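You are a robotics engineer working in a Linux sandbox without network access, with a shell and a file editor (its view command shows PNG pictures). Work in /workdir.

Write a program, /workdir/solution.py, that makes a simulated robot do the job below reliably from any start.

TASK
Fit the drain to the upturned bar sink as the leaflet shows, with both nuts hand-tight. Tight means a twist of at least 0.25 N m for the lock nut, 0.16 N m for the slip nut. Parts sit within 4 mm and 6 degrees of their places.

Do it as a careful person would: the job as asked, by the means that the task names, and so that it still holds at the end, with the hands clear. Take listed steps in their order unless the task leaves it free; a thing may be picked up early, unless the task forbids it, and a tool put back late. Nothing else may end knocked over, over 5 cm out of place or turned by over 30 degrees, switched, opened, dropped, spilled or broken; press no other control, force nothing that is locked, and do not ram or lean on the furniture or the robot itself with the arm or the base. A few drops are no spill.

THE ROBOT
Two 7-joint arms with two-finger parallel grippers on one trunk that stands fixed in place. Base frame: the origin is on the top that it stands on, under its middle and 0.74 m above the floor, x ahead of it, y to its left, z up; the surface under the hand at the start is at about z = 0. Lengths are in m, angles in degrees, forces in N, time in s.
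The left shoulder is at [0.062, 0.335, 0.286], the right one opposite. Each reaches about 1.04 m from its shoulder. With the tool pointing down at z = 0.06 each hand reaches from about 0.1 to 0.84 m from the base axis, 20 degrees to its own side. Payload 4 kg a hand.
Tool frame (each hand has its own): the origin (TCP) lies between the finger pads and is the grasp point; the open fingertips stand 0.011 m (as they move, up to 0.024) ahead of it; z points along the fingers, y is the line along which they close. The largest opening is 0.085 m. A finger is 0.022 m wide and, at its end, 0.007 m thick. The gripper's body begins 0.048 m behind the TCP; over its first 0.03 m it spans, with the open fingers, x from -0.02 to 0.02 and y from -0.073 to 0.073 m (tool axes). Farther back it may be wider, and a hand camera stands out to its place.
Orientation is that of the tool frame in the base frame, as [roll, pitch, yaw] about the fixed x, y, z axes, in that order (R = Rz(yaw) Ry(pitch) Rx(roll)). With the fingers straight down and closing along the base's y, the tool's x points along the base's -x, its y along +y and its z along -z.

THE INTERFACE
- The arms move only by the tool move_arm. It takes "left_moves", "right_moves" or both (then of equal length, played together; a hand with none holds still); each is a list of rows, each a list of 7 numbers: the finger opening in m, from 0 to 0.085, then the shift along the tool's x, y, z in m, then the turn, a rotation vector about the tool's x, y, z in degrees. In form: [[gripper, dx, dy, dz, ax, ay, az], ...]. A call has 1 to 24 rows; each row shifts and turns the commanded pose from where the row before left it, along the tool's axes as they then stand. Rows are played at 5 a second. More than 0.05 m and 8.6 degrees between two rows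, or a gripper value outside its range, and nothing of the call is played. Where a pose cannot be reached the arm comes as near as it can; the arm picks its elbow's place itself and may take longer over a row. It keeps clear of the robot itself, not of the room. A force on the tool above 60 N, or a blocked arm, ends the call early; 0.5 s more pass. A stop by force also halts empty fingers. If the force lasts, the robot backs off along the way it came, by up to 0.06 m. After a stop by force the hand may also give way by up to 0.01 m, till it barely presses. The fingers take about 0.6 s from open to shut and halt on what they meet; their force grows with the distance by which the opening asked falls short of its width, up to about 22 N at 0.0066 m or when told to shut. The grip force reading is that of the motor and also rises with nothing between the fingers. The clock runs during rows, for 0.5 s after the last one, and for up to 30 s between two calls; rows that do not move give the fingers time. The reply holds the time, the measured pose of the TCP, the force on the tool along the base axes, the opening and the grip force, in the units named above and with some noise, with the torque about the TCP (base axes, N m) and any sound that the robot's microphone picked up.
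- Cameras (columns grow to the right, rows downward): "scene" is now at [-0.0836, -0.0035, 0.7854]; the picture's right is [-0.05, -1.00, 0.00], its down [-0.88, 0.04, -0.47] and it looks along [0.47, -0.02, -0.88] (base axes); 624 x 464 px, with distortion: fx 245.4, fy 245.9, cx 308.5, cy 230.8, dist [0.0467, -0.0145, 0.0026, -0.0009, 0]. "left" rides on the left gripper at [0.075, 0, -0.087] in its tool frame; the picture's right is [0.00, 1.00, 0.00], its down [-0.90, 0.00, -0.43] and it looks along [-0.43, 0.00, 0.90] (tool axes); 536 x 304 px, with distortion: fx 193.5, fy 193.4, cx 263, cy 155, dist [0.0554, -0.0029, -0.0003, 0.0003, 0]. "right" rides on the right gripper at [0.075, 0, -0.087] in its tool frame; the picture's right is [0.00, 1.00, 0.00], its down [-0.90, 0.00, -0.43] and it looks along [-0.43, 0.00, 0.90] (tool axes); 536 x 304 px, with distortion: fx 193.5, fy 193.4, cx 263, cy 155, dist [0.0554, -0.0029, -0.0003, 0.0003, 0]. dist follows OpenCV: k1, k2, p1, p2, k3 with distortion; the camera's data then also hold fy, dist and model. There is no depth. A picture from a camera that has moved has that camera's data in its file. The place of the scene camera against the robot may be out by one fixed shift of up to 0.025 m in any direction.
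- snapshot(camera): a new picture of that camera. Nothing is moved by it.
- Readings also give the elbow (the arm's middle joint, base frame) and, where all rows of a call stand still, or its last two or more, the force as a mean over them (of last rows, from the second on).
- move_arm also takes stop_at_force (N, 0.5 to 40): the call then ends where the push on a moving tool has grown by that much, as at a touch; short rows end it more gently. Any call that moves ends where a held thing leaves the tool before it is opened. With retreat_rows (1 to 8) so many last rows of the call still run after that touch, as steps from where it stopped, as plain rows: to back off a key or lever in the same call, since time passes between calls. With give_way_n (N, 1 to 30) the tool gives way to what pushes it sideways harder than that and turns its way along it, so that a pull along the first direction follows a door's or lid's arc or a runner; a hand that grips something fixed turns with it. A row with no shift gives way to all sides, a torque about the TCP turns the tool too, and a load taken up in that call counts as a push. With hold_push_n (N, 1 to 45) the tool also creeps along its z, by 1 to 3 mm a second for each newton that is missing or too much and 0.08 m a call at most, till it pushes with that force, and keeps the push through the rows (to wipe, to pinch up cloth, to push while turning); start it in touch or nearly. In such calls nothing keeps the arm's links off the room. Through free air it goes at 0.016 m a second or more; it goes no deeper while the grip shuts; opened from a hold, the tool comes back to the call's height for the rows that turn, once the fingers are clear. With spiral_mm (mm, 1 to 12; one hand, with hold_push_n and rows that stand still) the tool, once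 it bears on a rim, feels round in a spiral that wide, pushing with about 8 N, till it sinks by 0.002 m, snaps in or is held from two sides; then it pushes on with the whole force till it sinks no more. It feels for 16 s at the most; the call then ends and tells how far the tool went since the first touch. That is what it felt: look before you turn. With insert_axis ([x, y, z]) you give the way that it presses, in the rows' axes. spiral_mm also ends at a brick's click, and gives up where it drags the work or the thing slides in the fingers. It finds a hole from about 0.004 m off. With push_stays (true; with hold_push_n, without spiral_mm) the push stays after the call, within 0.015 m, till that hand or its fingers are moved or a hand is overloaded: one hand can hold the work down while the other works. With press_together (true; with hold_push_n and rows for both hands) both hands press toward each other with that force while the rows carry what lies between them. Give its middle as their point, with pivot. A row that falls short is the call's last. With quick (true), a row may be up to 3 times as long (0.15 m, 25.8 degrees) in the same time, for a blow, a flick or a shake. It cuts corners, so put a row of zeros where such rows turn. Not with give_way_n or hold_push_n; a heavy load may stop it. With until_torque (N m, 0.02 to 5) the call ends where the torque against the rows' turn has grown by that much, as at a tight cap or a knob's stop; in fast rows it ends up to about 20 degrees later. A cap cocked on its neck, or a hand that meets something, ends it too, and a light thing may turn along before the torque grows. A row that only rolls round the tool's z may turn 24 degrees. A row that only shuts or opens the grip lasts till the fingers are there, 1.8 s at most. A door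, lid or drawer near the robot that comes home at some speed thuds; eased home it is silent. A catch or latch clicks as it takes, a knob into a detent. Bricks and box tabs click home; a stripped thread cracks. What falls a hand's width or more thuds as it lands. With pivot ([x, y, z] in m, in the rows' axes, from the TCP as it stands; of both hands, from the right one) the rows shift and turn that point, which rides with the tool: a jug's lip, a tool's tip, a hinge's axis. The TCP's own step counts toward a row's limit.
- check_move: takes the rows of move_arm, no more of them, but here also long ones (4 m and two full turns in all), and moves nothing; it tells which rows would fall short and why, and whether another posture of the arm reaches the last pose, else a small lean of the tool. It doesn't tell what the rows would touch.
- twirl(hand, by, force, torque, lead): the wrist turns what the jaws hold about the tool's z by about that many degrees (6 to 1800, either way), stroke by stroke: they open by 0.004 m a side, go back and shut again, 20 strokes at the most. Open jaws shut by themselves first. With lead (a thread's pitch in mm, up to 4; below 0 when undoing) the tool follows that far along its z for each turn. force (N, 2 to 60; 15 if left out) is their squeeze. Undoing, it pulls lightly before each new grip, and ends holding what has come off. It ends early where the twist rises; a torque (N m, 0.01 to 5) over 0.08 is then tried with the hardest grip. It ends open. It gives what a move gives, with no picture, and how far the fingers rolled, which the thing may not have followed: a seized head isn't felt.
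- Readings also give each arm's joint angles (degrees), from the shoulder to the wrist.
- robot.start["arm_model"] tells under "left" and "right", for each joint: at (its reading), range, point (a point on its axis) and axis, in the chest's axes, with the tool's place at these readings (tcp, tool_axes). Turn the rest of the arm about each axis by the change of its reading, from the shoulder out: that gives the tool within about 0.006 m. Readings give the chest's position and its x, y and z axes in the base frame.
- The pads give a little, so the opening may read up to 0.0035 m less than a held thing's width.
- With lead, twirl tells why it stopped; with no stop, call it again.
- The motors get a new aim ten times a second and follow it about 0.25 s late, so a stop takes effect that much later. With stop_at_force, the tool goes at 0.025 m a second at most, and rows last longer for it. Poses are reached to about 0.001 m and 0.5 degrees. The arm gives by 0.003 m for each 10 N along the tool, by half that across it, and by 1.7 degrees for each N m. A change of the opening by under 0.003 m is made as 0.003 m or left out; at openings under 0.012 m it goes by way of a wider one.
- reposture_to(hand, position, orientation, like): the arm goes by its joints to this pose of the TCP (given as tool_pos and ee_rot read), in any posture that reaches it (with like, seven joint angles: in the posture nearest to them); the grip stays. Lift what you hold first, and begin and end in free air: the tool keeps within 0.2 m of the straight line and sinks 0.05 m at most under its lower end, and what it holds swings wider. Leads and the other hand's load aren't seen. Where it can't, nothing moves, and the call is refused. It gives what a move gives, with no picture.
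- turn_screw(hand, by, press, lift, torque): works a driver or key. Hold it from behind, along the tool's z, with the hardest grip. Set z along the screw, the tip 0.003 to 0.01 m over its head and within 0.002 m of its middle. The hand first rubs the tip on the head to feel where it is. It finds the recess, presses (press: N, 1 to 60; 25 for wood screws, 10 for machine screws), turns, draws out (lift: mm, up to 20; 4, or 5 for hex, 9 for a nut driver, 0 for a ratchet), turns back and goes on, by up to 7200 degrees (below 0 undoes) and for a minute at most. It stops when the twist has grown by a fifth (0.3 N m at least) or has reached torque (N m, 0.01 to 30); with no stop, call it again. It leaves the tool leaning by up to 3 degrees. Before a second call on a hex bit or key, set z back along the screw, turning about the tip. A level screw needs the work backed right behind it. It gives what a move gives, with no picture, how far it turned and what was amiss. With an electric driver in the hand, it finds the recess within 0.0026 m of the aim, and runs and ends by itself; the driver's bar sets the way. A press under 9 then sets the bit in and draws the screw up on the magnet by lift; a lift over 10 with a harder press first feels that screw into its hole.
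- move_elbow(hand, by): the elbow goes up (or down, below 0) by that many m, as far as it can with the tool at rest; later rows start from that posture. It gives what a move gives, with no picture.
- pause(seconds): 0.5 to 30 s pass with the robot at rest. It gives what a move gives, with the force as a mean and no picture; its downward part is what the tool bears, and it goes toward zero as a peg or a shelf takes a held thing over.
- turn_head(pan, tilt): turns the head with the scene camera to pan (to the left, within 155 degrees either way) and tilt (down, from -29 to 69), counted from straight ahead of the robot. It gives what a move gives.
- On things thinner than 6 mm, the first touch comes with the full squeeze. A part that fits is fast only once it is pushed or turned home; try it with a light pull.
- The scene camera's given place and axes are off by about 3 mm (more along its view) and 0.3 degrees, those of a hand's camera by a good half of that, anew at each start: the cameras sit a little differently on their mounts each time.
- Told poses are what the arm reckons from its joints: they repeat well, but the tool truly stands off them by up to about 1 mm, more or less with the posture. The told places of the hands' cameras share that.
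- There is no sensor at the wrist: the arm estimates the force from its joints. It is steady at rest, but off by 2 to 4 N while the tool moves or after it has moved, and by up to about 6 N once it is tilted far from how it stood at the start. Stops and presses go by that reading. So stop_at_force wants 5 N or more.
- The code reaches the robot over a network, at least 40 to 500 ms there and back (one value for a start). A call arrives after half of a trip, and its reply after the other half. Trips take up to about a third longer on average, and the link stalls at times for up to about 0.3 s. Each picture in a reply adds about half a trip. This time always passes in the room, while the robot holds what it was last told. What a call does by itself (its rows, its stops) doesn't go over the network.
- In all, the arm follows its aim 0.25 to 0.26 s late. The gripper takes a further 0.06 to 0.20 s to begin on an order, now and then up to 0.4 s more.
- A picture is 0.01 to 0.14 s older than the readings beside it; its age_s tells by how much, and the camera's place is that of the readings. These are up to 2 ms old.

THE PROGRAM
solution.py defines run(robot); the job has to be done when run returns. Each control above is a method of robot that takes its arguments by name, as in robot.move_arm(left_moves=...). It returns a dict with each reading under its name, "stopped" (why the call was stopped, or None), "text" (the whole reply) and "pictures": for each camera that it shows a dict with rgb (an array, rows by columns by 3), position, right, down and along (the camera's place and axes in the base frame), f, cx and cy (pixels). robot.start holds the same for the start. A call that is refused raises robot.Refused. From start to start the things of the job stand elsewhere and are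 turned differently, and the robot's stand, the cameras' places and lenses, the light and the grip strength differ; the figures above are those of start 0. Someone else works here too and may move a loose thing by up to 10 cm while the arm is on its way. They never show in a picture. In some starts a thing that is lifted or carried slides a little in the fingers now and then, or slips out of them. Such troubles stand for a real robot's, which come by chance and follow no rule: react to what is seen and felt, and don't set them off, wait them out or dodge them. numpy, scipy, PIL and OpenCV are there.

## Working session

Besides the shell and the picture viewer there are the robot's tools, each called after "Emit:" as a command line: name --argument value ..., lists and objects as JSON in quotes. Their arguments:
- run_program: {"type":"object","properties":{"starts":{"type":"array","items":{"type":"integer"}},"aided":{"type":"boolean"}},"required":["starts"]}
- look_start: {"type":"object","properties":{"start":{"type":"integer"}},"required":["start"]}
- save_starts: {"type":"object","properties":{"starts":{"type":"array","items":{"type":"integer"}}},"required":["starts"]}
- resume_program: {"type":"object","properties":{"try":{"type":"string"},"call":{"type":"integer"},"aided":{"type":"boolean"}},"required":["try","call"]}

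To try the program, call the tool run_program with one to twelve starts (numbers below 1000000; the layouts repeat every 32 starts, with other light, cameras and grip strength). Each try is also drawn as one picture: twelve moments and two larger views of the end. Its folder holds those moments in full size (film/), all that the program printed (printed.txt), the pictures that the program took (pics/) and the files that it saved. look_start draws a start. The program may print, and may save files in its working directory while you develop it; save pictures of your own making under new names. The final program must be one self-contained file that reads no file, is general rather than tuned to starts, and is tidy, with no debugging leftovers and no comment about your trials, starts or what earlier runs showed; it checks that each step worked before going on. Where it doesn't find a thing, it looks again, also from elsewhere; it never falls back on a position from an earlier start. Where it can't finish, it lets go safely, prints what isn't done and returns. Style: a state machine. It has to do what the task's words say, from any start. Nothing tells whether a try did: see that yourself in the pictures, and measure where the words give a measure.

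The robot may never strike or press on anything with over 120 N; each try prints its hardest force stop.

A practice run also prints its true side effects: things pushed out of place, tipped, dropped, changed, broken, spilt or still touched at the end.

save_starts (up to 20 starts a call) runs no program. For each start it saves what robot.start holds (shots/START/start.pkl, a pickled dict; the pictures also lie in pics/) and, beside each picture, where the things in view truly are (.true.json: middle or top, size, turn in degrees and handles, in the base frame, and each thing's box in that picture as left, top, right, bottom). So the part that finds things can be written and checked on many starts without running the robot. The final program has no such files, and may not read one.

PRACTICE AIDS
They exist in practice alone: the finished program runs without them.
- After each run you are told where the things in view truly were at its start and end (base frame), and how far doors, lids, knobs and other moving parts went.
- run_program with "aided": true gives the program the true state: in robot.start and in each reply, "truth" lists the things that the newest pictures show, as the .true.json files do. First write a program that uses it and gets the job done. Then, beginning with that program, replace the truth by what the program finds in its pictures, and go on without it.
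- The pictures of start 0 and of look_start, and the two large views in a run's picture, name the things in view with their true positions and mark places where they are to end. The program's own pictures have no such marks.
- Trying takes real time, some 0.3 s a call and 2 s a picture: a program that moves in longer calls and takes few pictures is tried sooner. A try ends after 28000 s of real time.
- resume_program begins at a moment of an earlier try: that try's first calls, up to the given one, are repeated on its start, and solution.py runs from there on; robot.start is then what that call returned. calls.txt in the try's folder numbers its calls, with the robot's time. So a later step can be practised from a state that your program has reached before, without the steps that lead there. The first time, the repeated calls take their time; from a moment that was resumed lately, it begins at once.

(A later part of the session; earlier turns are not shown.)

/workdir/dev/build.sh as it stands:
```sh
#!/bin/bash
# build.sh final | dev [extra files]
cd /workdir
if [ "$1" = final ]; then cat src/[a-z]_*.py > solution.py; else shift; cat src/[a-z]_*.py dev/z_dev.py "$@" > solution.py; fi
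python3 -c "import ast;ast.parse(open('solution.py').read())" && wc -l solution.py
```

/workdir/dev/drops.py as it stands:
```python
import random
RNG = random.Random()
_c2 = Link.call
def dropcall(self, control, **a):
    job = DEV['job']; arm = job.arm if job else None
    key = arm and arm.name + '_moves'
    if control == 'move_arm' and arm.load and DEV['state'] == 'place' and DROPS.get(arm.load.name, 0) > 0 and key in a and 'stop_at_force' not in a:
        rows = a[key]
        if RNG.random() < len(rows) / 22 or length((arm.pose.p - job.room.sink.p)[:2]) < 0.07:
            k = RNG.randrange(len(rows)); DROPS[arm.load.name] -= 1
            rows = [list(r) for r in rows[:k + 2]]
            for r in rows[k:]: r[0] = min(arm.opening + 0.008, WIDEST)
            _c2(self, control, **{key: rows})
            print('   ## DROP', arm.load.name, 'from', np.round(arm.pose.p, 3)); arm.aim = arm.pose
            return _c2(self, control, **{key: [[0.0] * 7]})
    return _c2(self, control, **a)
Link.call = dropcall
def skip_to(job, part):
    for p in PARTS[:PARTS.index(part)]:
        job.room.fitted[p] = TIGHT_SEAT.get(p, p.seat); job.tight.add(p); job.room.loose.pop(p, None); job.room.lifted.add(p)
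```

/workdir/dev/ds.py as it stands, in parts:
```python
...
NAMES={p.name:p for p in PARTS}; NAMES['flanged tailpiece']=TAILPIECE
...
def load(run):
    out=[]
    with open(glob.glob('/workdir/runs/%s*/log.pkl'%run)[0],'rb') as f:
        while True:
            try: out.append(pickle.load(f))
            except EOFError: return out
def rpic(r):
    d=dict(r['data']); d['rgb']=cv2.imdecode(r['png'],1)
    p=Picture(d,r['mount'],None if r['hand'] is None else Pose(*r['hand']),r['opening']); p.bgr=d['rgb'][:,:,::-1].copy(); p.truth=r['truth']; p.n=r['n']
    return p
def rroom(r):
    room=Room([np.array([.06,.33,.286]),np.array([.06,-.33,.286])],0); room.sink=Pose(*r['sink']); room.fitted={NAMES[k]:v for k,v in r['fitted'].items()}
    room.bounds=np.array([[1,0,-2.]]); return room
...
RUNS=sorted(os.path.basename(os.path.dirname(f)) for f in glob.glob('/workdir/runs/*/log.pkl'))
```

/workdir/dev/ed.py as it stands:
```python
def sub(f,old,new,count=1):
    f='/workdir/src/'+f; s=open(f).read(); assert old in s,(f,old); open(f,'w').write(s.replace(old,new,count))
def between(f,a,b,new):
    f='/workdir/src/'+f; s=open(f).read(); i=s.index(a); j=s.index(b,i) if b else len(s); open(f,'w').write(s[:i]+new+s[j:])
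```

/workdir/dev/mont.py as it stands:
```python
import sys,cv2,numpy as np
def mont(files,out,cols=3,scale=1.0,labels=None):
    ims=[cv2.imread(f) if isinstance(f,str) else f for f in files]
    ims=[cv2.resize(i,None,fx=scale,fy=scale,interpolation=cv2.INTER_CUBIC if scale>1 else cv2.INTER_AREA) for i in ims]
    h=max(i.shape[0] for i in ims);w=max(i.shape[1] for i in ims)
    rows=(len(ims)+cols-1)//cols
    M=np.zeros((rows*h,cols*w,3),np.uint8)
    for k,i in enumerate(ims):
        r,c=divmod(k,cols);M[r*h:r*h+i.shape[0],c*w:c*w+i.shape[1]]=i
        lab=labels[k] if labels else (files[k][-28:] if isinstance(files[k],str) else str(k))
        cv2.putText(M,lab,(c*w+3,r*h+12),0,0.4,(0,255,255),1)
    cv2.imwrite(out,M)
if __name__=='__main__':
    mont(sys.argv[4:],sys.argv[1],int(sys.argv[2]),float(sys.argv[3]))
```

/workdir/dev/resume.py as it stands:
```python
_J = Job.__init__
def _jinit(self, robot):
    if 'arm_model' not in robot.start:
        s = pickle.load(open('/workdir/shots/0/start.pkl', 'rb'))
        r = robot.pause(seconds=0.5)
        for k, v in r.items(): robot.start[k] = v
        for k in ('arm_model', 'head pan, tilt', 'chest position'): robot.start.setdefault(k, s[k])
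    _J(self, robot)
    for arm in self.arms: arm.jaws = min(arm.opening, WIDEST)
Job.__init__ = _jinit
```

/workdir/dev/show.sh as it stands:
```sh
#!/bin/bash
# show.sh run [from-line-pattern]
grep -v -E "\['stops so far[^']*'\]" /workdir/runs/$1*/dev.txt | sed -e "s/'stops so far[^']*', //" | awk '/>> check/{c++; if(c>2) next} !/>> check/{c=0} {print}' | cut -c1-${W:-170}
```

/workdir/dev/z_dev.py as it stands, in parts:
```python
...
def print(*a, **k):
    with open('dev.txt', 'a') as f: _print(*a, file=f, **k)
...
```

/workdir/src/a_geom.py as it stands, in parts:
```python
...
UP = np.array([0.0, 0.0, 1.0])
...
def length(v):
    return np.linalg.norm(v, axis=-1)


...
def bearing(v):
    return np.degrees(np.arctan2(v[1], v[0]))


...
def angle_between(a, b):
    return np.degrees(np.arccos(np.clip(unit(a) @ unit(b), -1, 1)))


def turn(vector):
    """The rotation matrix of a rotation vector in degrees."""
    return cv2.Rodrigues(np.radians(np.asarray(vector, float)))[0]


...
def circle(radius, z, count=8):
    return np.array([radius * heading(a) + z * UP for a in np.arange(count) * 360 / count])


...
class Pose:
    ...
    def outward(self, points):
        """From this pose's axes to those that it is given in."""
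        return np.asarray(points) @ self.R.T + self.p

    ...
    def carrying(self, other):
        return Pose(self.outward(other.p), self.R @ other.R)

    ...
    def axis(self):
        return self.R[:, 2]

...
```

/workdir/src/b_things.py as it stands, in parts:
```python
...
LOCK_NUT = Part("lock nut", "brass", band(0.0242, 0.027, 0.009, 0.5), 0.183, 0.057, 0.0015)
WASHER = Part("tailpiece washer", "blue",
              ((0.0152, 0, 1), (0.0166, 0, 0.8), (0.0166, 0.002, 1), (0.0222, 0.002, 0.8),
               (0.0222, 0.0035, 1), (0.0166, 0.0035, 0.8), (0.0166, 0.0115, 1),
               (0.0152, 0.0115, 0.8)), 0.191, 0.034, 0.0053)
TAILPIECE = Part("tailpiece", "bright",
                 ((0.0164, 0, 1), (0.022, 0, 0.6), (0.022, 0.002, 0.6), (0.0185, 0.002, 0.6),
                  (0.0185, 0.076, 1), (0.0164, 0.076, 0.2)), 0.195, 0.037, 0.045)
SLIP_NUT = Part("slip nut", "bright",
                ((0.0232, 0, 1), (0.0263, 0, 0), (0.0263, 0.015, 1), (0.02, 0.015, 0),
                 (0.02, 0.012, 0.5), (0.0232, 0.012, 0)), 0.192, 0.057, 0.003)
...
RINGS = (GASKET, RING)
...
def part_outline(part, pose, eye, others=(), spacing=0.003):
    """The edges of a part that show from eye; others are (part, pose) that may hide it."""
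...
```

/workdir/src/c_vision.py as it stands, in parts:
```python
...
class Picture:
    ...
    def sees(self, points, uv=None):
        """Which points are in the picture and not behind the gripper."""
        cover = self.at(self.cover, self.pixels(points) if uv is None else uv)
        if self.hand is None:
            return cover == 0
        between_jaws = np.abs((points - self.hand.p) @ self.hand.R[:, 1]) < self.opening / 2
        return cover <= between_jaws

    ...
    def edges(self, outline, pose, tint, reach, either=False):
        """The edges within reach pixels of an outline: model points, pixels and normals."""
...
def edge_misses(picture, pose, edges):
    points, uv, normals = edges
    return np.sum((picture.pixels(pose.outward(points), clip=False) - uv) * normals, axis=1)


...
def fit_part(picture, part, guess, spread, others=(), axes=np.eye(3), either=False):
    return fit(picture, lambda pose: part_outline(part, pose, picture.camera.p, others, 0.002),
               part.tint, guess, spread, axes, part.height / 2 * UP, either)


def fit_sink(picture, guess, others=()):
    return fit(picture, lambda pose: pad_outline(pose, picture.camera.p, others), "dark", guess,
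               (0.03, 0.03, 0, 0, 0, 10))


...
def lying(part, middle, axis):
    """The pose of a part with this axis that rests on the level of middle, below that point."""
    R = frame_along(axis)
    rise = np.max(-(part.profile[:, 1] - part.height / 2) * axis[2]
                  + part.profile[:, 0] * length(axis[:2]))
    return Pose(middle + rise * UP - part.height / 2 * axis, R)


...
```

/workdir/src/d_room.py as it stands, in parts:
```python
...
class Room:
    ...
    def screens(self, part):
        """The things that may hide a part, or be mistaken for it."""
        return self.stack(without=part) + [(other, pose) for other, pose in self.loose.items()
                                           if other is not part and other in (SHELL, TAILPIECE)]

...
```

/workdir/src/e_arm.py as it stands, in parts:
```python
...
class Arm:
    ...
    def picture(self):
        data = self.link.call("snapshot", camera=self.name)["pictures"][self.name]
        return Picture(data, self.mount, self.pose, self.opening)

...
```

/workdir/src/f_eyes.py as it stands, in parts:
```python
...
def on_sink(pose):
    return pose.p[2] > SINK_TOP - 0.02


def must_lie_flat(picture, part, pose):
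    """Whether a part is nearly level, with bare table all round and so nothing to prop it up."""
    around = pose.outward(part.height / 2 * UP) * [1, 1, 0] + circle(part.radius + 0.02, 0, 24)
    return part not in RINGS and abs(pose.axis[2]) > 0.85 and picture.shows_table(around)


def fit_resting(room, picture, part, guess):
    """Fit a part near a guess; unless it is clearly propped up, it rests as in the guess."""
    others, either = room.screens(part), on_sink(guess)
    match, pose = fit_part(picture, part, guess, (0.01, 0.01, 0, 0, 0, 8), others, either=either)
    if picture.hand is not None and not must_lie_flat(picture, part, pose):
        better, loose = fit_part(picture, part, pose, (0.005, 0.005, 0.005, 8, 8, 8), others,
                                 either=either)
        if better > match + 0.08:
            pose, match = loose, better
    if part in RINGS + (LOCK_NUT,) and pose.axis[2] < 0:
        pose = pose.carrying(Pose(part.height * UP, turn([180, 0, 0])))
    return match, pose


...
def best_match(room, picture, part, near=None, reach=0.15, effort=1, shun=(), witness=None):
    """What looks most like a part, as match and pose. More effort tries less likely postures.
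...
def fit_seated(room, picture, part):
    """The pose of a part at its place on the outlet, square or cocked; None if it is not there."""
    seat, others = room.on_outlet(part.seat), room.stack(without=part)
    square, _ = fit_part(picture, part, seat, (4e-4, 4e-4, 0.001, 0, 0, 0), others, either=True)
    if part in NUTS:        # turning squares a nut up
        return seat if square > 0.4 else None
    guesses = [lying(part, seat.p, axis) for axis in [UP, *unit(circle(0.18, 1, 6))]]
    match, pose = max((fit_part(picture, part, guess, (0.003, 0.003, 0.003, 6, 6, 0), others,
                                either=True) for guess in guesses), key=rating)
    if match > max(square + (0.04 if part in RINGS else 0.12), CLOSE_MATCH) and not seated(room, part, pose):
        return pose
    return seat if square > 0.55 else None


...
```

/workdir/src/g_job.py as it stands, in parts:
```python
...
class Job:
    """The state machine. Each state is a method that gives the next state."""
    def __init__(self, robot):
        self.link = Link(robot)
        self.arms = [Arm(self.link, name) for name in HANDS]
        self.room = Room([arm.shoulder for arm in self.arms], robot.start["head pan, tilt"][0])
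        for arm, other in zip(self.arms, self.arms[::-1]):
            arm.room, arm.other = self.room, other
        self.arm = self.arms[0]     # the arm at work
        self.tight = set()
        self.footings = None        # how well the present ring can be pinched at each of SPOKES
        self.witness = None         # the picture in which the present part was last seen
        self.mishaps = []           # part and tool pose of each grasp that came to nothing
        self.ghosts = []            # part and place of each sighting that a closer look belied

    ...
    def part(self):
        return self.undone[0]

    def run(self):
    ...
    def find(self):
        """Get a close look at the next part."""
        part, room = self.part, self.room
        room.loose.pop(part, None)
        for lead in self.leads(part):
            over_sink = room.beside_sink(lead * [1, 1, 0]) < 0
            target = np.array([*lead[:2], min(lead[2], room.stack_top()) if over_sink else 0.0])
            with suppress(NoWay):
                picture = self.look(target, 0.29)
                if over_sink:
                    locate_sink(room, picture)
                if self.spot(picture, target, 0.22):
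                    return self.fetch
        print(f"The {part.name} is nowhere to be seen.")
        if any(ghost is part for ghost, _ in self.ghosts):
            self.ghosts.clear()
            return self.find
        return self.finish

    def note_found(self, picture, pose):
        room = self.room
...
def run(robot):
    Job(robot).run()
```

```bash
cd /workdir/dev; cat > bwash.py <<'E'
from ds import *
from multiprocessing import Pool
def miss(p,part,pose):
    o=part_outline(part,pose,p.camera.p,(),0.002); e=p.edges(o,pose,part.tint,3)
    m=np.minimum(np.abs(edge_misses(p,pose,e)),2); n=p.sees(pose.outward(o.points)).sum()
    return (m.sum()+2*(n-len(m)))/max(n,1)
def one(run):
    out=[]
    for r in load(run):
      for part in(WASHER,SLIP_NUT):
        t=r['truth'].get(part.name)
        if r['hand'] is None or not t or r['part']!=part.name or r['state'] not in('find','pick') or t['centre'][2]>0.02: continue
        p=rpic(r); c=np.array(t['centre']); d=length(p.camera.p-c)
        if p.sees(c+circle(0.022,0)).mean()<0.7 or d>0.35 or 10<t['tilt']<170: continue
        v=[]
        for ax in(UP,-UP):
            m,pose=fit_part(p,part,lying(part,c*[1,1,0],ax),(0.01,0.01,0,0,0,0)); v+=[m,miss(p,part,pose)]
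        out.append((part.name,t['tilt']>90,0 if d<0.135 else 1 if d<0.22 else 2,v[0]-v[2],v[3]-v[1],v[1],v[3],run[:3]+run[-2:],r['n']))
    return out
R=[x for o in Pool(2).map(one,[r for r in RUNS if r[:3]>='030']) for x in o]
for part in(WASHER,SLIP_NUT):
  for d in range(3):
    for inv in(False,True):
        X=np.array([x[3:7] for x in R if x[:3]==(part.name,inv,d)])
        if len(X): print(part.name,'dist',d,'inv',inv,len(X),'dmatch %.2f..%.2f..%.2f  dmiss %.2f..%.2f..%.2f  miss up %.2f inv %.2f'%(X[:,0].min(),np.median(X[:,0]),X[:,0].max(),X[:,1].min(),np.median(X[:,1]),X[:,1].max(),np.median(X[:,2]),np.median(X[:,3])))
E
export OMP_NUM_THREADS=1 OPENBLAS_NUM_THREADS=1; time python3 bwash.py
```

```text
tailpiece washer dist 0 inv False 18 dmatch 0.30..0.37..0.47  dmiss 0.66..0.83..1.11  miss up 0.44 inv 1.26
tailpiece washer dist 0 inv True 8 dmatch -0.37..-0.32..-0.02  dmiss -0.96..-0.79..-0.57  miss up 1.17 inv 0.34
tailpiece washer dist 1 inv False 25 dmatch 0.04..0.23..0.30  dmiss 0.17..0.73..0.94  miss up 0.24 inv 0.95
tailpiece washer dist 1 inv True 12 dmatch -0.12..-0.00..0.01  dmiss -0.79..-0.59..-0.24  miss up 0.82 inv 0.22
tailpiece washer dist 2 inv False 38 dmatch 0.01..0.06..0.14  dmiss -0.08..0.27..0.40  miss up 0.24 inv 0.50
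tailpiece washer dist 2 inv True 9 dmatch 0.00..0.01..0.01  dmiss -0.33..-0.17..-0.15  miss up 0.46 inv 0.27
slip nut dist 0 inv False 27 dmatch 0.48..0.65..0.70  dmiss 0.46..0.66..0.87  miss up 0.86 inv 1.53
slip nut dist 1 inv False 27 dmatch 0.46..0.69..0.78  dmiss 0.34..0.71..0.83  miss up 0.78 inv 1.48
slip nut dist 2 inv False 28 dmatch 0.57..0.70..0.83  dmiss 0.47..0.73..0.84  miss up 0.72 inv 1.46
real	0m5.584s
user	0m8.889s
sys	0m0.254s
```

```bash
cd /workdir/dev; python3 - <<'E'
from ed import *
sub('c_vision.py','''def fit_sink(picture''','''def misfit(picture, part, pose):
    """The mean distance of a part's outline from the edges, in pixels: a finer test than a match."""
    outline = part_outline(part, pose, picture.camera.p, (), 0.002)
    misses = np.abs(edge_misses(picture, pose, picture.edges(outline, pose, part.tint, 3)))
    return 2 - np.sum(np.maximum(2 - misses, 0)) / max(picture.sees(pose.outward(outline.points)).sum(), 1)


def fit_sink(picture''')
sub('f_eyes.py','''def fit_resting(room''','''def flipped(part, pose):
    return pose.carrying(Pose(part.height * UP, turn([180, 0, 0])))


def fit_resting(room''')
sub('f_eyes.py','''    others, either = room.screens(part), on_sink(guess)
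    match, pose = fit_part(picture, part, guess, (0.01, 0.01, 0, 0, 0, 8), others, either=either)
    if picture.hand is not None and not must_lie_flat(picture, part, pose):
        better, loose = fit_part(picture, part, pose, (0.005, 0.005, 0.005, 8, 8, 8), others,
                                 either=either)
        if better > match + 0.08:
            pose, match = loose, better
    if part in RINGS + (LOCK_NUT,) and pose.axis[2] < 0:
        pose = pose.carrying(Pose(part.height * UP, turn([180, 0, 0])))
    return match, pose
''','''    def fit_near(start, spread=(0.01, 0.01, 0, 0, 0, 8)):
        return fit_part(picture, part, start, spread, room.screens(part), either=on_sink(guess))

    match, pose = fit_near(guess)
    if picture.hand is None:
        return match, pose
    if part is WASHER or (part is TAILPIECE and abs(pose.axis[2]) < 0.7):     # much alike either way round
        other = fit_near(flipped(part, pose))
        if misfit(picture, part, other[1]) < misfit(picture, part, pose) - 0.1:
            match, pose = other
    if not must_lie_flat(picture, part, pose):
        better, loose = fit_near(pose, (0.005, 0.005, 0.005, 8, 8, 8))
        if better > match + 0.08:
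            match, pose = better, loose
    return match, flipped(part, pose) if part in RINGS + (LOCK_NUT,) and pose.axis[2] < 0 else pose
''')
sub('f_eyes.py','''        return seat if square > 0.4 else None''','''        return seat if square > (0.35 if part is LOCK_NUT else 0.55) else None''')
sub('g_job.py','''        print(f"The {part.name} is nowhere to be seen.")
        if any(ghost is part for ghost, _ in self.ghosts):
            self.ghosts.clear()
            return self.find
        return self.finish
''','''        print(f"The {part.name} is nowhere to be seen.")
        if part in self.missed:
            return self.finish
        self.missed.add(part)
        self.ghosts.clear()
        return self.check
''')
sub('g_job.py','''        self.tight = set()
''','''        self.tight = set()
        self.missed = set()         # parts that a whole search did not turn up
''')
E
cat > t.py <<'E'
from ds import *
from multiprocessing import Pool
def one(a):
    run,r=a; part=NAMES[r['part']]; t=r['truth'].get(part.name)
    p=rpic(r); room=rroom(r); room.fitted.pop(part,None)
    if not p.sees(np.array([t['centre']]))[0]: return
    m,pose=best_match(room,p,part,np.array(t['centre']),0.06,3)
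    return ' '.join(map(str,(run,r['n'],r['state'],'%.2f'%m, pose and (np.round(1000*(pose.outward(part.height/2*UP)-t['centre']),1).tolist(), round(angle_between(pose.axis,UP)),round(bearing(pose.axis))),t['tilt'])))
jobs=[(run,r) for run in ('037','038','040_start29') for r in load(run) if r['hand'] is not None and (t:=r['truth'].get(r['part'])) and 60<t['tilt'] and not r['load']]
for s in Pool(2).map(one,jobs):
    if s: print(s)
E
export OMP_NUM_THREADS=1 OPENBLAS_NUM_THREADS=1; time python3 t.py | awk '{printf "%s%s", $0, (NR%2? "   |   ":"\n")}'
```

```text
037 46 find 0.84 ([0.7, 1.2, 1.0], 90, -114) 92   |   037 50 pick 0.51 ([-38.9, -26.2, 1.0], 90, -169) 92
037 54 find 0.92 ([0.4, 0.6, 1.0], 90, -116) 92   |   037 60 pick 0.95 ([0.7, 0.7, 1.0], 90, -116) 92
037 64 pick 0.95 ([-0.1, -0.7, 2.2], 91, -116) 92   |   037 68 pick 0.57 ([2.2, -0.2, 0.0], 91, -119) 92
037 287 pick 0.88 ([0.8, -1.6, 1.0], 90, -17) 92   |   037 291 find 0.94 ([3.0, -1.7, 1.0], 90, -19) 92
037 295 pick 0.93 ([-1.1, -0.9, 1.0], 90, 163) 92   |   037 299 find 0.92 ([-1.1, -1.1, 1.0], 90, 161) 92
037 309 find 0.93 ([-0.7, -0.8, 1.0], 90, 163) 92   |   037 319 pick 0.00 None 92
037 323 find 0.92 ([-1.7, -0.5, 1.0], 90, 163) 92   |   037 337 find 0.90 ([-0.3, -0.9, 1.0], 90, 163) 92
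037 341 pick 0.92 ([0.0, -0.4, 1.0], 90, 163) 92   |   037 347 pick 0.76 ([1.3, -1.0, 1.0], 90, 163) 92
037 437 find 0.83 ([-2.2, -0.3, 1.0], 90, -164) 92   |   037 453 pick 0.70 ([0.0, 0.2, 1.0], 90, -167) 92
037 457 find 0.83 ([-0.4, -0.7, 15.0], 65, 8) 92   |   037 499 find 0.66 ([-22.5, -5.5, 1.0], 90, -164) 92
037 514 find 0.89 ([1.4, 0.4, 1.0], 90, 15) 92   |   037 525 pick 0.93 ([-0.4, -0.0, 1.0], 90, 15) 92
037 530 pick 0.87 ([0.1, -0.1, 1.0], 90, 15) 92   |   037 534 pick 0.71 ([0.8, 0.4, 1.0], 90, 15) 92
038 46 find 0.94 ([0.8, -0.3, 1.0], 90, 129) 92   |   038 51 pick 0.91 ([0.6, -0.0, 1.0], 90, 129) 92
038 55 pick 0.72 ([1.2, -2.2, -1.2], 84, -48) 92   |   038 93 find 0.89 ([0.8, -0.2, 1.0], 90, 101) 92
038 102 pick 0.73 ([-1.0, 7.5, 1.0], 90, 100) 92   |   038 106 pick 0.73 ([-1.3, 7.5, 1.0], 90, 102) 92
038 110 pick 0.87 ([0.5, -4.0, 12.1], 62, 100) 92   |   038 115 pick 0.93 ([-0.3, -1.1, 1.0], 90, 101) 92
038 120 pick 0.92 ([-0.3, -0.3, -0.9], 92, 101) 92   |   038 189 find 0.81 ([-0.3, 0.7, 1.0], 90, -33) 92
038 194 pick 0.76 ([0.7, -1.4, 0.0], 87, -31) 92   |   038 198 find 0.76 ([1.1, 0.3, 9.7], 69, -31) 92
038 202 pick 0.81 ([-0.4, 0.9, 1.0], 90, -33) 92   |   038 206 pick 0.65 ([-0.3, 0.8, 1.0], 90, -33) 92
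038 211 find 0.80 ([7.8, -4.3, 13.0], 71, -31) 92   |   038 226 find 0.00 None 92
038 292 find 0.76 ([6.1, -3.0, 11.9], 69, -32) 92   |   038 362 find 0.90 ([-0.7, 1.2, 1.0], 90, -32) 92
038 410 find 0.81 ([-0.9, 1.5, 1.0], 90, -33) 92   |   038 414 pick 0.94 ([-0.0, 0.8, 1.0], 90, -33) 92
038 418 pick 0.74 ([-0.9, 1.2, 1.0], 90, -33) 92   |   038 423 pick 0.78 ([-0.1, 1.2, 1.0], 90, -33) 92
040_start29 245 find 0.95 ([1.5, 2.2, -0.2], 180, -138) 180   |   040_start29 250 pick 0.97 ([1.1, 1.3, -0.2], 180, 174) 180
040_start29 254 pick 0.91 ([1.0, 1.0, -0.2], 180, 52) 180   |   040_start29 262 find 0.98 ([1.3, 1.3, -0.2], 180, 145) 180
040_start29 266 pick 0.98 ([1.4, 1.2, -0.2], 180, 118) 180   |   040_start29 270 pick 0.94 ([1.2, 1.0, -0.2], 180, 14) 180
040_start29 295 find 0.98 ([2.1, 0.9, -0.2], 180, 91) 180   |   040_start29 301 pick 0.95 ([0.9, 0.1, -0.2], 180, -109) 180
040_start29 305 pick 0.91 ([0.8, -0.5, -0.3], 180, -57) 180   |   040_start29 313 find 0.98 ([0.3, 1.3, -0.2], 180, -127) 180
040_start29 318 pick 0.99 ([1.1, 0.1, -0.2], 180, -86) 180   |   040_start29 322 pick 0.93 ([0.8, -0.2, -0.2], 180, -75) 180
040_start29 330 find 0.98 ([1.5, 1.8, -0.2], 180, -109) 180   |   040_start29 334 pick 0.99 ([1.9, 0.6, -0.2], 180, -86) 180
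040_start29 338 pick 0.93 ([1.9, 0.3, -0.3], 180, -158) 180   |   040_start29 346 find 0.98 ([1.1, 1.1, -0.2], 180, -105) 180
040_start29 354 pick 0.97 ([2.4, 0.3, -0.2], 180, -113) 180   |   040_start29 358 pick 0.94 ([1.8, 0.3, -0.3], 180, -87) 180
040_start29 366 find 0.98 ([2.3, 0.4, -0.2], 180, 91) 180   |   040_start29 372 pick 0.99 ([1.5, -0.8, -0.2], 180, -103) 180
040_start29 376 pick 0.93 ([1.4, -0.7, -0.3], 180, -147) 180   |   040_start29 422 find 0.99 ([0.2, 0.4, -0.2], 180, 127) 180
040_start29 434 pick 0.99 ([1.8, 0.5, -0.3], 180, -58) 180   |   040_start29 438 pick 0.97 ([1.4, 0.4, -0.3], 180, 137) 180
040_start29 462 find 0.97 ([1.7, 0.9, -0.2], 180, 128) 180   |   040_start29 467 pick 0.95 ([0.6, 0.7, -0.2], 180, -137) 180
040_start29 471 pick 0.90 ([0.6, 0.5, -0.2], 180, 147) 180   |   040_start29 479 pick 0.98 ([0.3, -0.6, -0.2], 180, 53) 180
040_start29 483 pick 0.94 ([0.0, -0.4, -0.3], 180, 37) 180   |   
real	0m34.675s
user	1m7.768s
sys	0m0.244s
```

```bash
cd /workdir; cat > dev/x6.py <<'E'
DROPS = {'tailpiece washer': 2, 'tailpiece': 2, 'slip nut': 3}
MOST_STEPS = 120
def dev_main(job):
    RNG.seed(int(1e4 * job.link.readings['left_tool_pos'][0]) + 2)
    skip_to(job, WASHER)
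    Job.tighten_slip_nut = lambda s: s.finish
    job.run()
E
sed -i 's#len(rows) / 22#len(rows) / 16#' dev/drops.py; dev/build.sh dev dev/drops.py dev/resume.py dev/x6.py
```

```text
2056 solution.py
```

Emit:
resume_program --try "040_start29" --call 241 --aided true

```text
start 29: the program ran to its end; ended at 2144 s after 789 calls; force stops 0; side effects: none; picture: runs/041_start29/film.png
truly, at the start (base frame, m): rubber gasket middle [0.313, 0.391, 0.02], turned -119.0 degrees; friction ring middle [0.247, 0.273, 0.019], turned -119.0 degrees; lock shell middle [0.229, -0.286, 0.021], turned -101.0 degrees; tailpiece washer middle [0.43, -0.45, 0.006], turned -74.0 degrees; flanged tailpiece middle [0.401, -0.311, 0.038], turned -8.0 degrees; lock nut middle [0.519, -0.282, 0.005], turned -59.0 degrees; slip nut middle [0.287, -0.42, 0.008], turned 66.0 degrees; bar sink middle [0.36, -0.03, 0.097], turned -90.0 degrees
truly, at the end (base frame, m): rubber gasket middle [0.36, -0.029, 0.129], turned -125.0 degrees; friction ring middle [0.36, -0.031, 0.131], turned -119.0 degrees; lock shell middle [0.36, -0.03, 0.153], turned -102.0 degrees; tailpiece washer middle [0.465, -0.168, 0.009], turned 176.0 degrees; flanged tailpiece middle [0.401, -0.311, 0.038], turned -8.0 degrees; lock nut middle [0.36, -0.03, 0.178], turned -48.0 degrees; slip nut middle [0.287, -0.42, 0.008], turned 66.0 degrees; seal rest middle [0.28, 0.332, 0.009], turned -119.0 degrees
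Setback: the tailpiece washer slipped out of the jaws.
Setback: the tailpiece washer slipped out of the jaws.
Setback: the jaws did not close on the tailpiece washer.
Setback: the jaws did not close on the tailpiece washer.
The tailpiece washer is nowhere to be seen.
The tailpiece washer is not in its place.
Setback: the jaws did not close on the tailpiece washer.
Setback: the jaws did not close on the tailpiece washer.
Setback: the jaws did not close on the tailpiece washer.
Setback: the jaws did not close on the tailpiece washer.
The tailpiece washer is nowhere to be seen.
Not done: the tailpiece washer is not fitted.
Not done: the tailpiece is not fitted.
Not done: the slip nut is not fitted.
```

```bash
cd /workdir; W=150 dev/show.sh 041_start29 | grep -v "e3 0.00\|e2 0.00\|== fetch\|== recover" | head -130
```

```text
== survey [tailpiece washer] call 0 t=520
    1 locate_sink True [370.6, -44.3] yaw 90.0 err [10.6, -14.3]
    5 right travel [ 0.237 -0.507  0.38 ] yaw -45 lean 0 q [-39, -9, 5, 101, 1, 88, -1]
    6 best_match tailpiece washer e1 0.97 at [429.7, -410.1, 0.0] tilt 0 err [14.7, -23.1, -0.2] (true tilt 180)
    6 best_match tailpiece washer e1 0.97 at [429.5, -410.0, 0.0] tilt 0 err [14.5, -23.0, -0.2] (true tilt 180)
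== find [tailpiece washer] call 6 t=529
    11 right travel [ 0.393 -0.062  0.257] yaw -37 lean 0 q [31, 19, -11, 93, 4, 68, -80]
    12 locate_sink True [361.8, -28.7] yaw 89.9 err [1.8, 1.3]
    16 right travel [ 0.335 -0.04   0.256] yaw 23 lean 25 q [46, 3, -11, 120, 23, 39, -50]
    17 locate_sink True [361.5, -26.7] yaw 89.9 err [1.5, 3.3]
    21 right travel [ 0.368 -0.055  0.256] yaw 103 lean 25 q [20, 13, -5, 107, -28, 57, 93]
    22 locate_sink True [361.0, -26.6] yaw 89.9 err [1.0, 3.4]
    22 calibrate 3 views [-0.1, 0.5, 3.2] [-0.02  0.03  0.  ] sink [360.9, -27.7]
    26 right travel [ 0.465 -0.445  0.175] yaw -45 lean 0 q [-4, 24, 16, 103, -8, 54, -21]
    27 best_match tailpiece washer e3 0.97 at [417.3, -385.7, 11.5] tilt 180 err [2.3, 1.3, -0.2] (true tilt 180)
== pick [tailpiece washer] call 27 t=573
    33 right travel [ 0.417 -0.465  0.06 ] yaw 90 lean 60 q [-55, 63, -11, 86, -28, 81, 153]
    34 again 0.98 at [416.1, -386.7, 11.5] tilt 180 err [1.1, 0.3, -0.2] (true tilt 180)
    36 right feel_toward False left [0.3, -0.6, -0.2] F [-0.2, -0.1, -1.2]
    38 again 0.92 at [415.8, -386.5, 11.5] tilt 180 err [0.8, 0.5, -0.2] (true tilt 180)
    39 right grasp opening 0.0429 force 34.5 held [-3.0, 0.0, 17.8] slant -120
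== set_aside [tailpiece washer] call 41 t=597
     >> 43 move_arm ['stopped in row 7 (right hand): the held thing left the tool; the commanded pose is now the measured one']
Setback: the tailpiece washer slipped out of the jaws.
== find [tailpiece washer] call 46 t=602
    50 right travel [ 0.55  -0.435  0.181] yaw 60 lean 10 q [-12, 31, 10, 90, -17, 59, 89]
    51 best_match tailpiece washer e3 0.98 at [499.5, -442.0, 11.5] tilt 180
== pick [tailpiece washer] call 51 t=607
    55 right travel [ 0.431 -0.482  0.06 ] yaw 30 lean 60 q [-103, 77, -56, 129, -30, 6, 134]
    56 again 0.97 at [497.7, -443.3, 11.5] tilt 180
    58 right feel_toward False left [-0.6, -0.3, 0.2] F [1.1, -2.0, -0.5]
    60 again 0.95 at [498.1, -442.6, 11.5] tilt 180
    61 right grasp opening 0.0440 force 34.6 held [-2.5, 0.0, 17.4] slant -120
== set_aside [tailpiece washer] call 63 t=627
     >> 66 move_arm ['stopped in row 7 (right hand): the held thing left the tool; the commanded pose is now the measured one']
Setback: the tailpiece washer slipped out of the jaws.
== find [tailpiece washer] call 69 t=636
    72 right travel [ 0.502 -0.419  0.175] yaw 60 lean 0 q [-10, 27, 2, 97, -1, 56, 72]
    73 best_match tailpiece washer e3 0.95 at [437.9, -523.3, 11.5] tilt 180 err [0.9, 1.7, -0.2] (true tilt 180)
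== pick [tailpiece washer] call 73 t=640
    79 right travel [ 0.362 -0.544  0.06 ] yaw 15 lean 60 q [-122, 79, -57, 134, -43, 2, 150]
    80 again 0.96 at [436.3, -524.2, 11.5] tilt 180 err [-0.7, 0.8, -0.2] (true tilt 180)
    82 right feel_toward False left [-0.2, 0.1, -0.5] F [1.4, -0.3, -2.4]
    84 again 0.93 at [436.5, -524.1, 11.5] tilt 180 err [-0.5, 0.9, -0.3] (true tilt 180)
    85 right grasp opening 0.0429 force 34.5 held [-2.3, 0.0, 17.7] slant -120
== set_aside [tailpiece washer] call 87 t=662
    92 right travel [ 0.455 -0.502  0.072] yaw 30 lean -50 q [0, 62, 10, 71, 20, 89, 30]
   ## NEAR 92 right set_aside {'sink clip carton': (np.float64(0.001), [0.455, -0.502, 0.031])}
    93 right feel_toward False left [-0.1, 0.0, 0.6] F [-0.5, -0.4, -2.6] foot 0.0205
   ## NEAR 93 right set_aside {'sink clip carton': (np.float64(0.001), [0.455, -0.502, 0.031])}
== find [tailpiece washer] call 95 t=679
    98 right travel [ 0.486 -0.485  0.175] yaw 30 lean 0 q [-22, 27, -2, 97, 1, 56, 49]
    99 best_match tailpiece washer e3 0.97 at [454.9, -496.7, 0.0] tilt 0 err [0.9, 1.3, -0.2] (true tilt 0)
== pick [tailpiece washer] call 99 t=684
    102 right travel [ 0.455 -0.497  0.104] yaw 30 lean -0 q [-25, 31, -2, 107, 2, 42, 52]
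    103 again 0.97 at [454.3, -497.4, 0.0] tilt 0 err [0.3, 0.6, -0.2] (true tilt 0)
    106 right feel_toward False left [-0.6, 0.3, 0.8] F [-0.7, -0.4, -2.0]
    109 again 0.88 at [454.5, -497.8, 0.0] tilt 0 err [0.5, 0.2, -0.2] (true tilt 0)
    110 right grasp opening 0.0344 force 34.7 held [0.3, 0.0, 27.9] slant 0
== place [tailpiece washer] call 112 t=701
     >> 114 move_arm ['heard: thud']
   ## DROP tailpiece washer from [ 0.448 -0.152  0.249]
Setback: the tailpiece washer slipped out of the jaws.
== find [tailpiece washer] call 116 t=709
    119 right travel [ 0.491 -0.126  0.368] yaw 30 lean 0 q [21, 23, -7, 66, 3, 91, 3]
    120 locate_sink True [360.4, -27.2] yaw 90.2 err [0.4, 2.8]
    120 best_match tailpiece washer e3 0.71 at [454.1, -165.7, 5.1] tilt 18 err [1.9, 3.2, 1.6] (true tilt 0)
== pick [tailpiece washer] call 120 t=712
    123 right travel [ 0.488 -0.176  0.103] yaw -74 lean -15 q [19, 45, 13, 84, -21, 72, -74]
    124 again 0.98 at [454.8, -165.7, 1.5] tilt 2 err [1.0, 3.2, -1.7] (true tilt 0)
== pick [tailpiece washer] call 124 t=721
    129 right travel [ 0.462 -0.186  0.104] yaw 105 lean 17 q [-10, 36, -26, 105, -3, 43, 96]
    130 again 0.88 at [454.7, -168.6, 1.5] tilt 2 err [0.9, 0.3, -1.7] (true tilt 0)
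    132 right feel_toward False left [-0.1, -0.3, 0.3] F [2.0, -0.9, -2.4]
    134 again 0.00 at [454.7, -168.6, 1.5] tilt 2 err [0.9, 0.3, -1.7] (true tilt 0)
== find [tailpiece washer] call 135 t=752
    139 right travel [ 0.503 -0.182  0.175] yaw -15 lean 0 q [28, 29, 14, 94, -8, 58, -26]
    140 best_match tailpiece washer e3 0.91 at [455.5, -167.4, 3.4] tilt 5 err [1.7, 2.1, 0.1] (true tilt 0)
== pick [tailpiece washer] call 140 t=759
    144 right travel [ 0.467 -0.19   0.105] yaw -75 lean -20 q [10, 35, 7, 103, -29, 53, -60]
    145 again 0.96 at [456.2, -167.4, 3.4] tilt 5 err [2.4, 2.0, 0.1] (true tilt 0)
    147 right feel_toward False left [0.3, 0.6, 0.1] F [-0.2, 0.9, -1.0]
    149 again 0.91 at [456.0, -167.9, 3.4] tilt 5 err [2.3, 1.6, 0.1] (true tilt 0)
    150 right grasp opening 0.0344 force 34.1 held [11.9, 0.0, 28.8] slant -24
== place [tailpiece washer] call 152 t=782
     >> 154 move_arm ['heard: thud']
   ## DROP tailpiece washer from [ 0.462 -0.142  0.371]
Setback: the tailpiece washer slipped out of the jaws.
== find [tailpiece washer] call 156 t=789
    159 right travel [ 0.487 -0.186  0.368] yaw -60 lean 0 q [24, 19, 8, 73, -2, 89, -76]
    160 locate_sink True [361.8, -28.0] yaw 90.0 err [1.8, 2.0]
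    160 best_match tailpiece washer e3 0.96 at [461.9, -166.1, 0.0] tilt 0 err [0.9, 2.9, -3.2] (true tilt 0)
== pick [tailpiece washer] call 160 t=792
    163 right travel [ 0.47  -0.197  0.099] yaw -75 lean -24 q [3, 36, 2, 106, -33, 50, -52]
    164 again 0.97 at [462.2, -163.9, 0.0] tilt 0 err [1.2, 5.1, -3.2] (true tilt 0)
    166 right feel_toward False left [0.1, 0.3, 0.4] F [-0.6, -0.8, -1.8]
    168 again 0.95 at [461.1, -162.4, 0.0] tilt 0 err [0.1, 6.6, -3.2] (true tilt 0)
Setback: the jaws did not close on the tailpiece washer.
== find [tailpiece washer] call 172 t=809
    175 right travel [ 0.486 -0.206  0.175] yaw -60 lean 0 q [26, 26, 14, 98, -7, 56, -69]
    176 best_match tailpiece washer e3 0.98 at [463.4, -165.5, 0.0] tilt 0 err [1.4, 2.5, -3.2] (true tilt 0)
== pick [tailpiece washer] call 176 t=812
    179 right travel [ 0.472 -0.196  0.099] yaw -75 lean -24 q [5, 36, 4, 105, -34, 51, -52]
    180 again 0.98 at [463.7, -163.9, 0.0] tilt 0 err [1.7, 4.1, -3.2] (true tilt 0)
    182 right feel_toward False left [-0.3, 0.2, -0.2] F [-0.6, -1.7, 0.2]
    184 again 0.95 at [462.8, -162.4, 0.0] tilt 0 err [0.8, 5.6, -3.2] (true tilt 0)
Setback: the jaws did not close on the tailpiece washer.
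== find [tailpiece washer] call 188 t=830
    191 right travel [ 0.488 -0.206  0.175] yaw -60 lean 0 q [27, 27, 15, 99, -8, 56, -68]
    192 best_match tailpiece washer e3 0.92 at [463.5, -167.0, 4.0] tilt 4 err [1.9, 2.1, 0.7] (true tilt 0)
== pick [tailpiece washer] call 192 t=834
    198 right travel [ 0.475 -0.184  0.106] yaw 105 lean 16 q [0, 36, -12, 100, -12, 50, 102]
    199 again 0.98 at [462.9, -168.2, 4.0] tilt 4 err [1.3, 0.9, 0.7] (true tilt 0)
    201 right feel_toward False left [0.3, 0.3, 0.2] F [1.6, -0.1, -2.2]
    203 again 0.00 at [462.9, -168.2, 4.0] tilt 4 err [1.3, 0.9, 0.7] (true tilt 0)
== find [tailpiece washer] call 204 t=870
    209 right travel [ 0.511 -0.181  0.175] yaw -15 lean 0 q [28, 30, 16, 93, -9, 59, -25]
    216 right travel [ 0.185 -0.547  0.38 ] yaw -60 lean 0 q [-53, -9, 6, 101, 1, 88, -1]
    217 best_match tailpiece washer e1 0.30 at [383.5, -844.5, -0.0] tilt 0 err [-78.5, -675.5, -3.3] (true tilt 0)
    219 best_match tailpiece washer e2 0.30 at [444.3, -857.2, 0.0] tilt 0 err [-17.7, -688.2, -3.2] (true tilt 0)
    221 best_match tailpiece washer e2 0.32 at [781.3, -857.3, 0.0] tilt 0 err [319.3, -688.3, -3.2] (true tilt 0)
    228 right travel [ 0.397 -0.063  0.302] yaw -45 lean 0 q [27, 18, -16, 86, 5, 76, -88]
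    229 locate_sink True [360.8, -27.8] yaw 90.0 err [0.8, 2.2]
    232 right travel [ 0.485 -0.26   0.175] yaw -45 lean 0 q [3, 25, -9, 101, 5, 54, -59]
    233 best_match tailpiece washer e3 0.17 at [495.0, -189.5, 37.3] tilt 65 err [29.4, -16.8, 30.7] (true tilt 0)
    236 right travel [ 0.66  -0.26   0.175] yaw -45 lean 0 q [3, 47, -8, 61, 6, 73, -55]
    237 best_match tailpiece washer e3 0.58 at [494.9, -185.5, 42.1] tilt 115 err [37.4, -19.0, 30.7] (true tilt 0)
    241 right travel [ 0.31  -0.26   0.175] yaw -45 lean 0 q [4, 5, -12, 129, 2, 45, -63]
    242 best_match tailpiece washer e3 0.17 at [441.1, -204.4, 37.3] tilt 65 err [-16.5, -32.7, 30.7] (true tilt 0)
    246 right travel [ 0.638 -0.063  0.181] yaw -45 lean 10 q [26, 49, -7, 56, 15, 74, -80]
```

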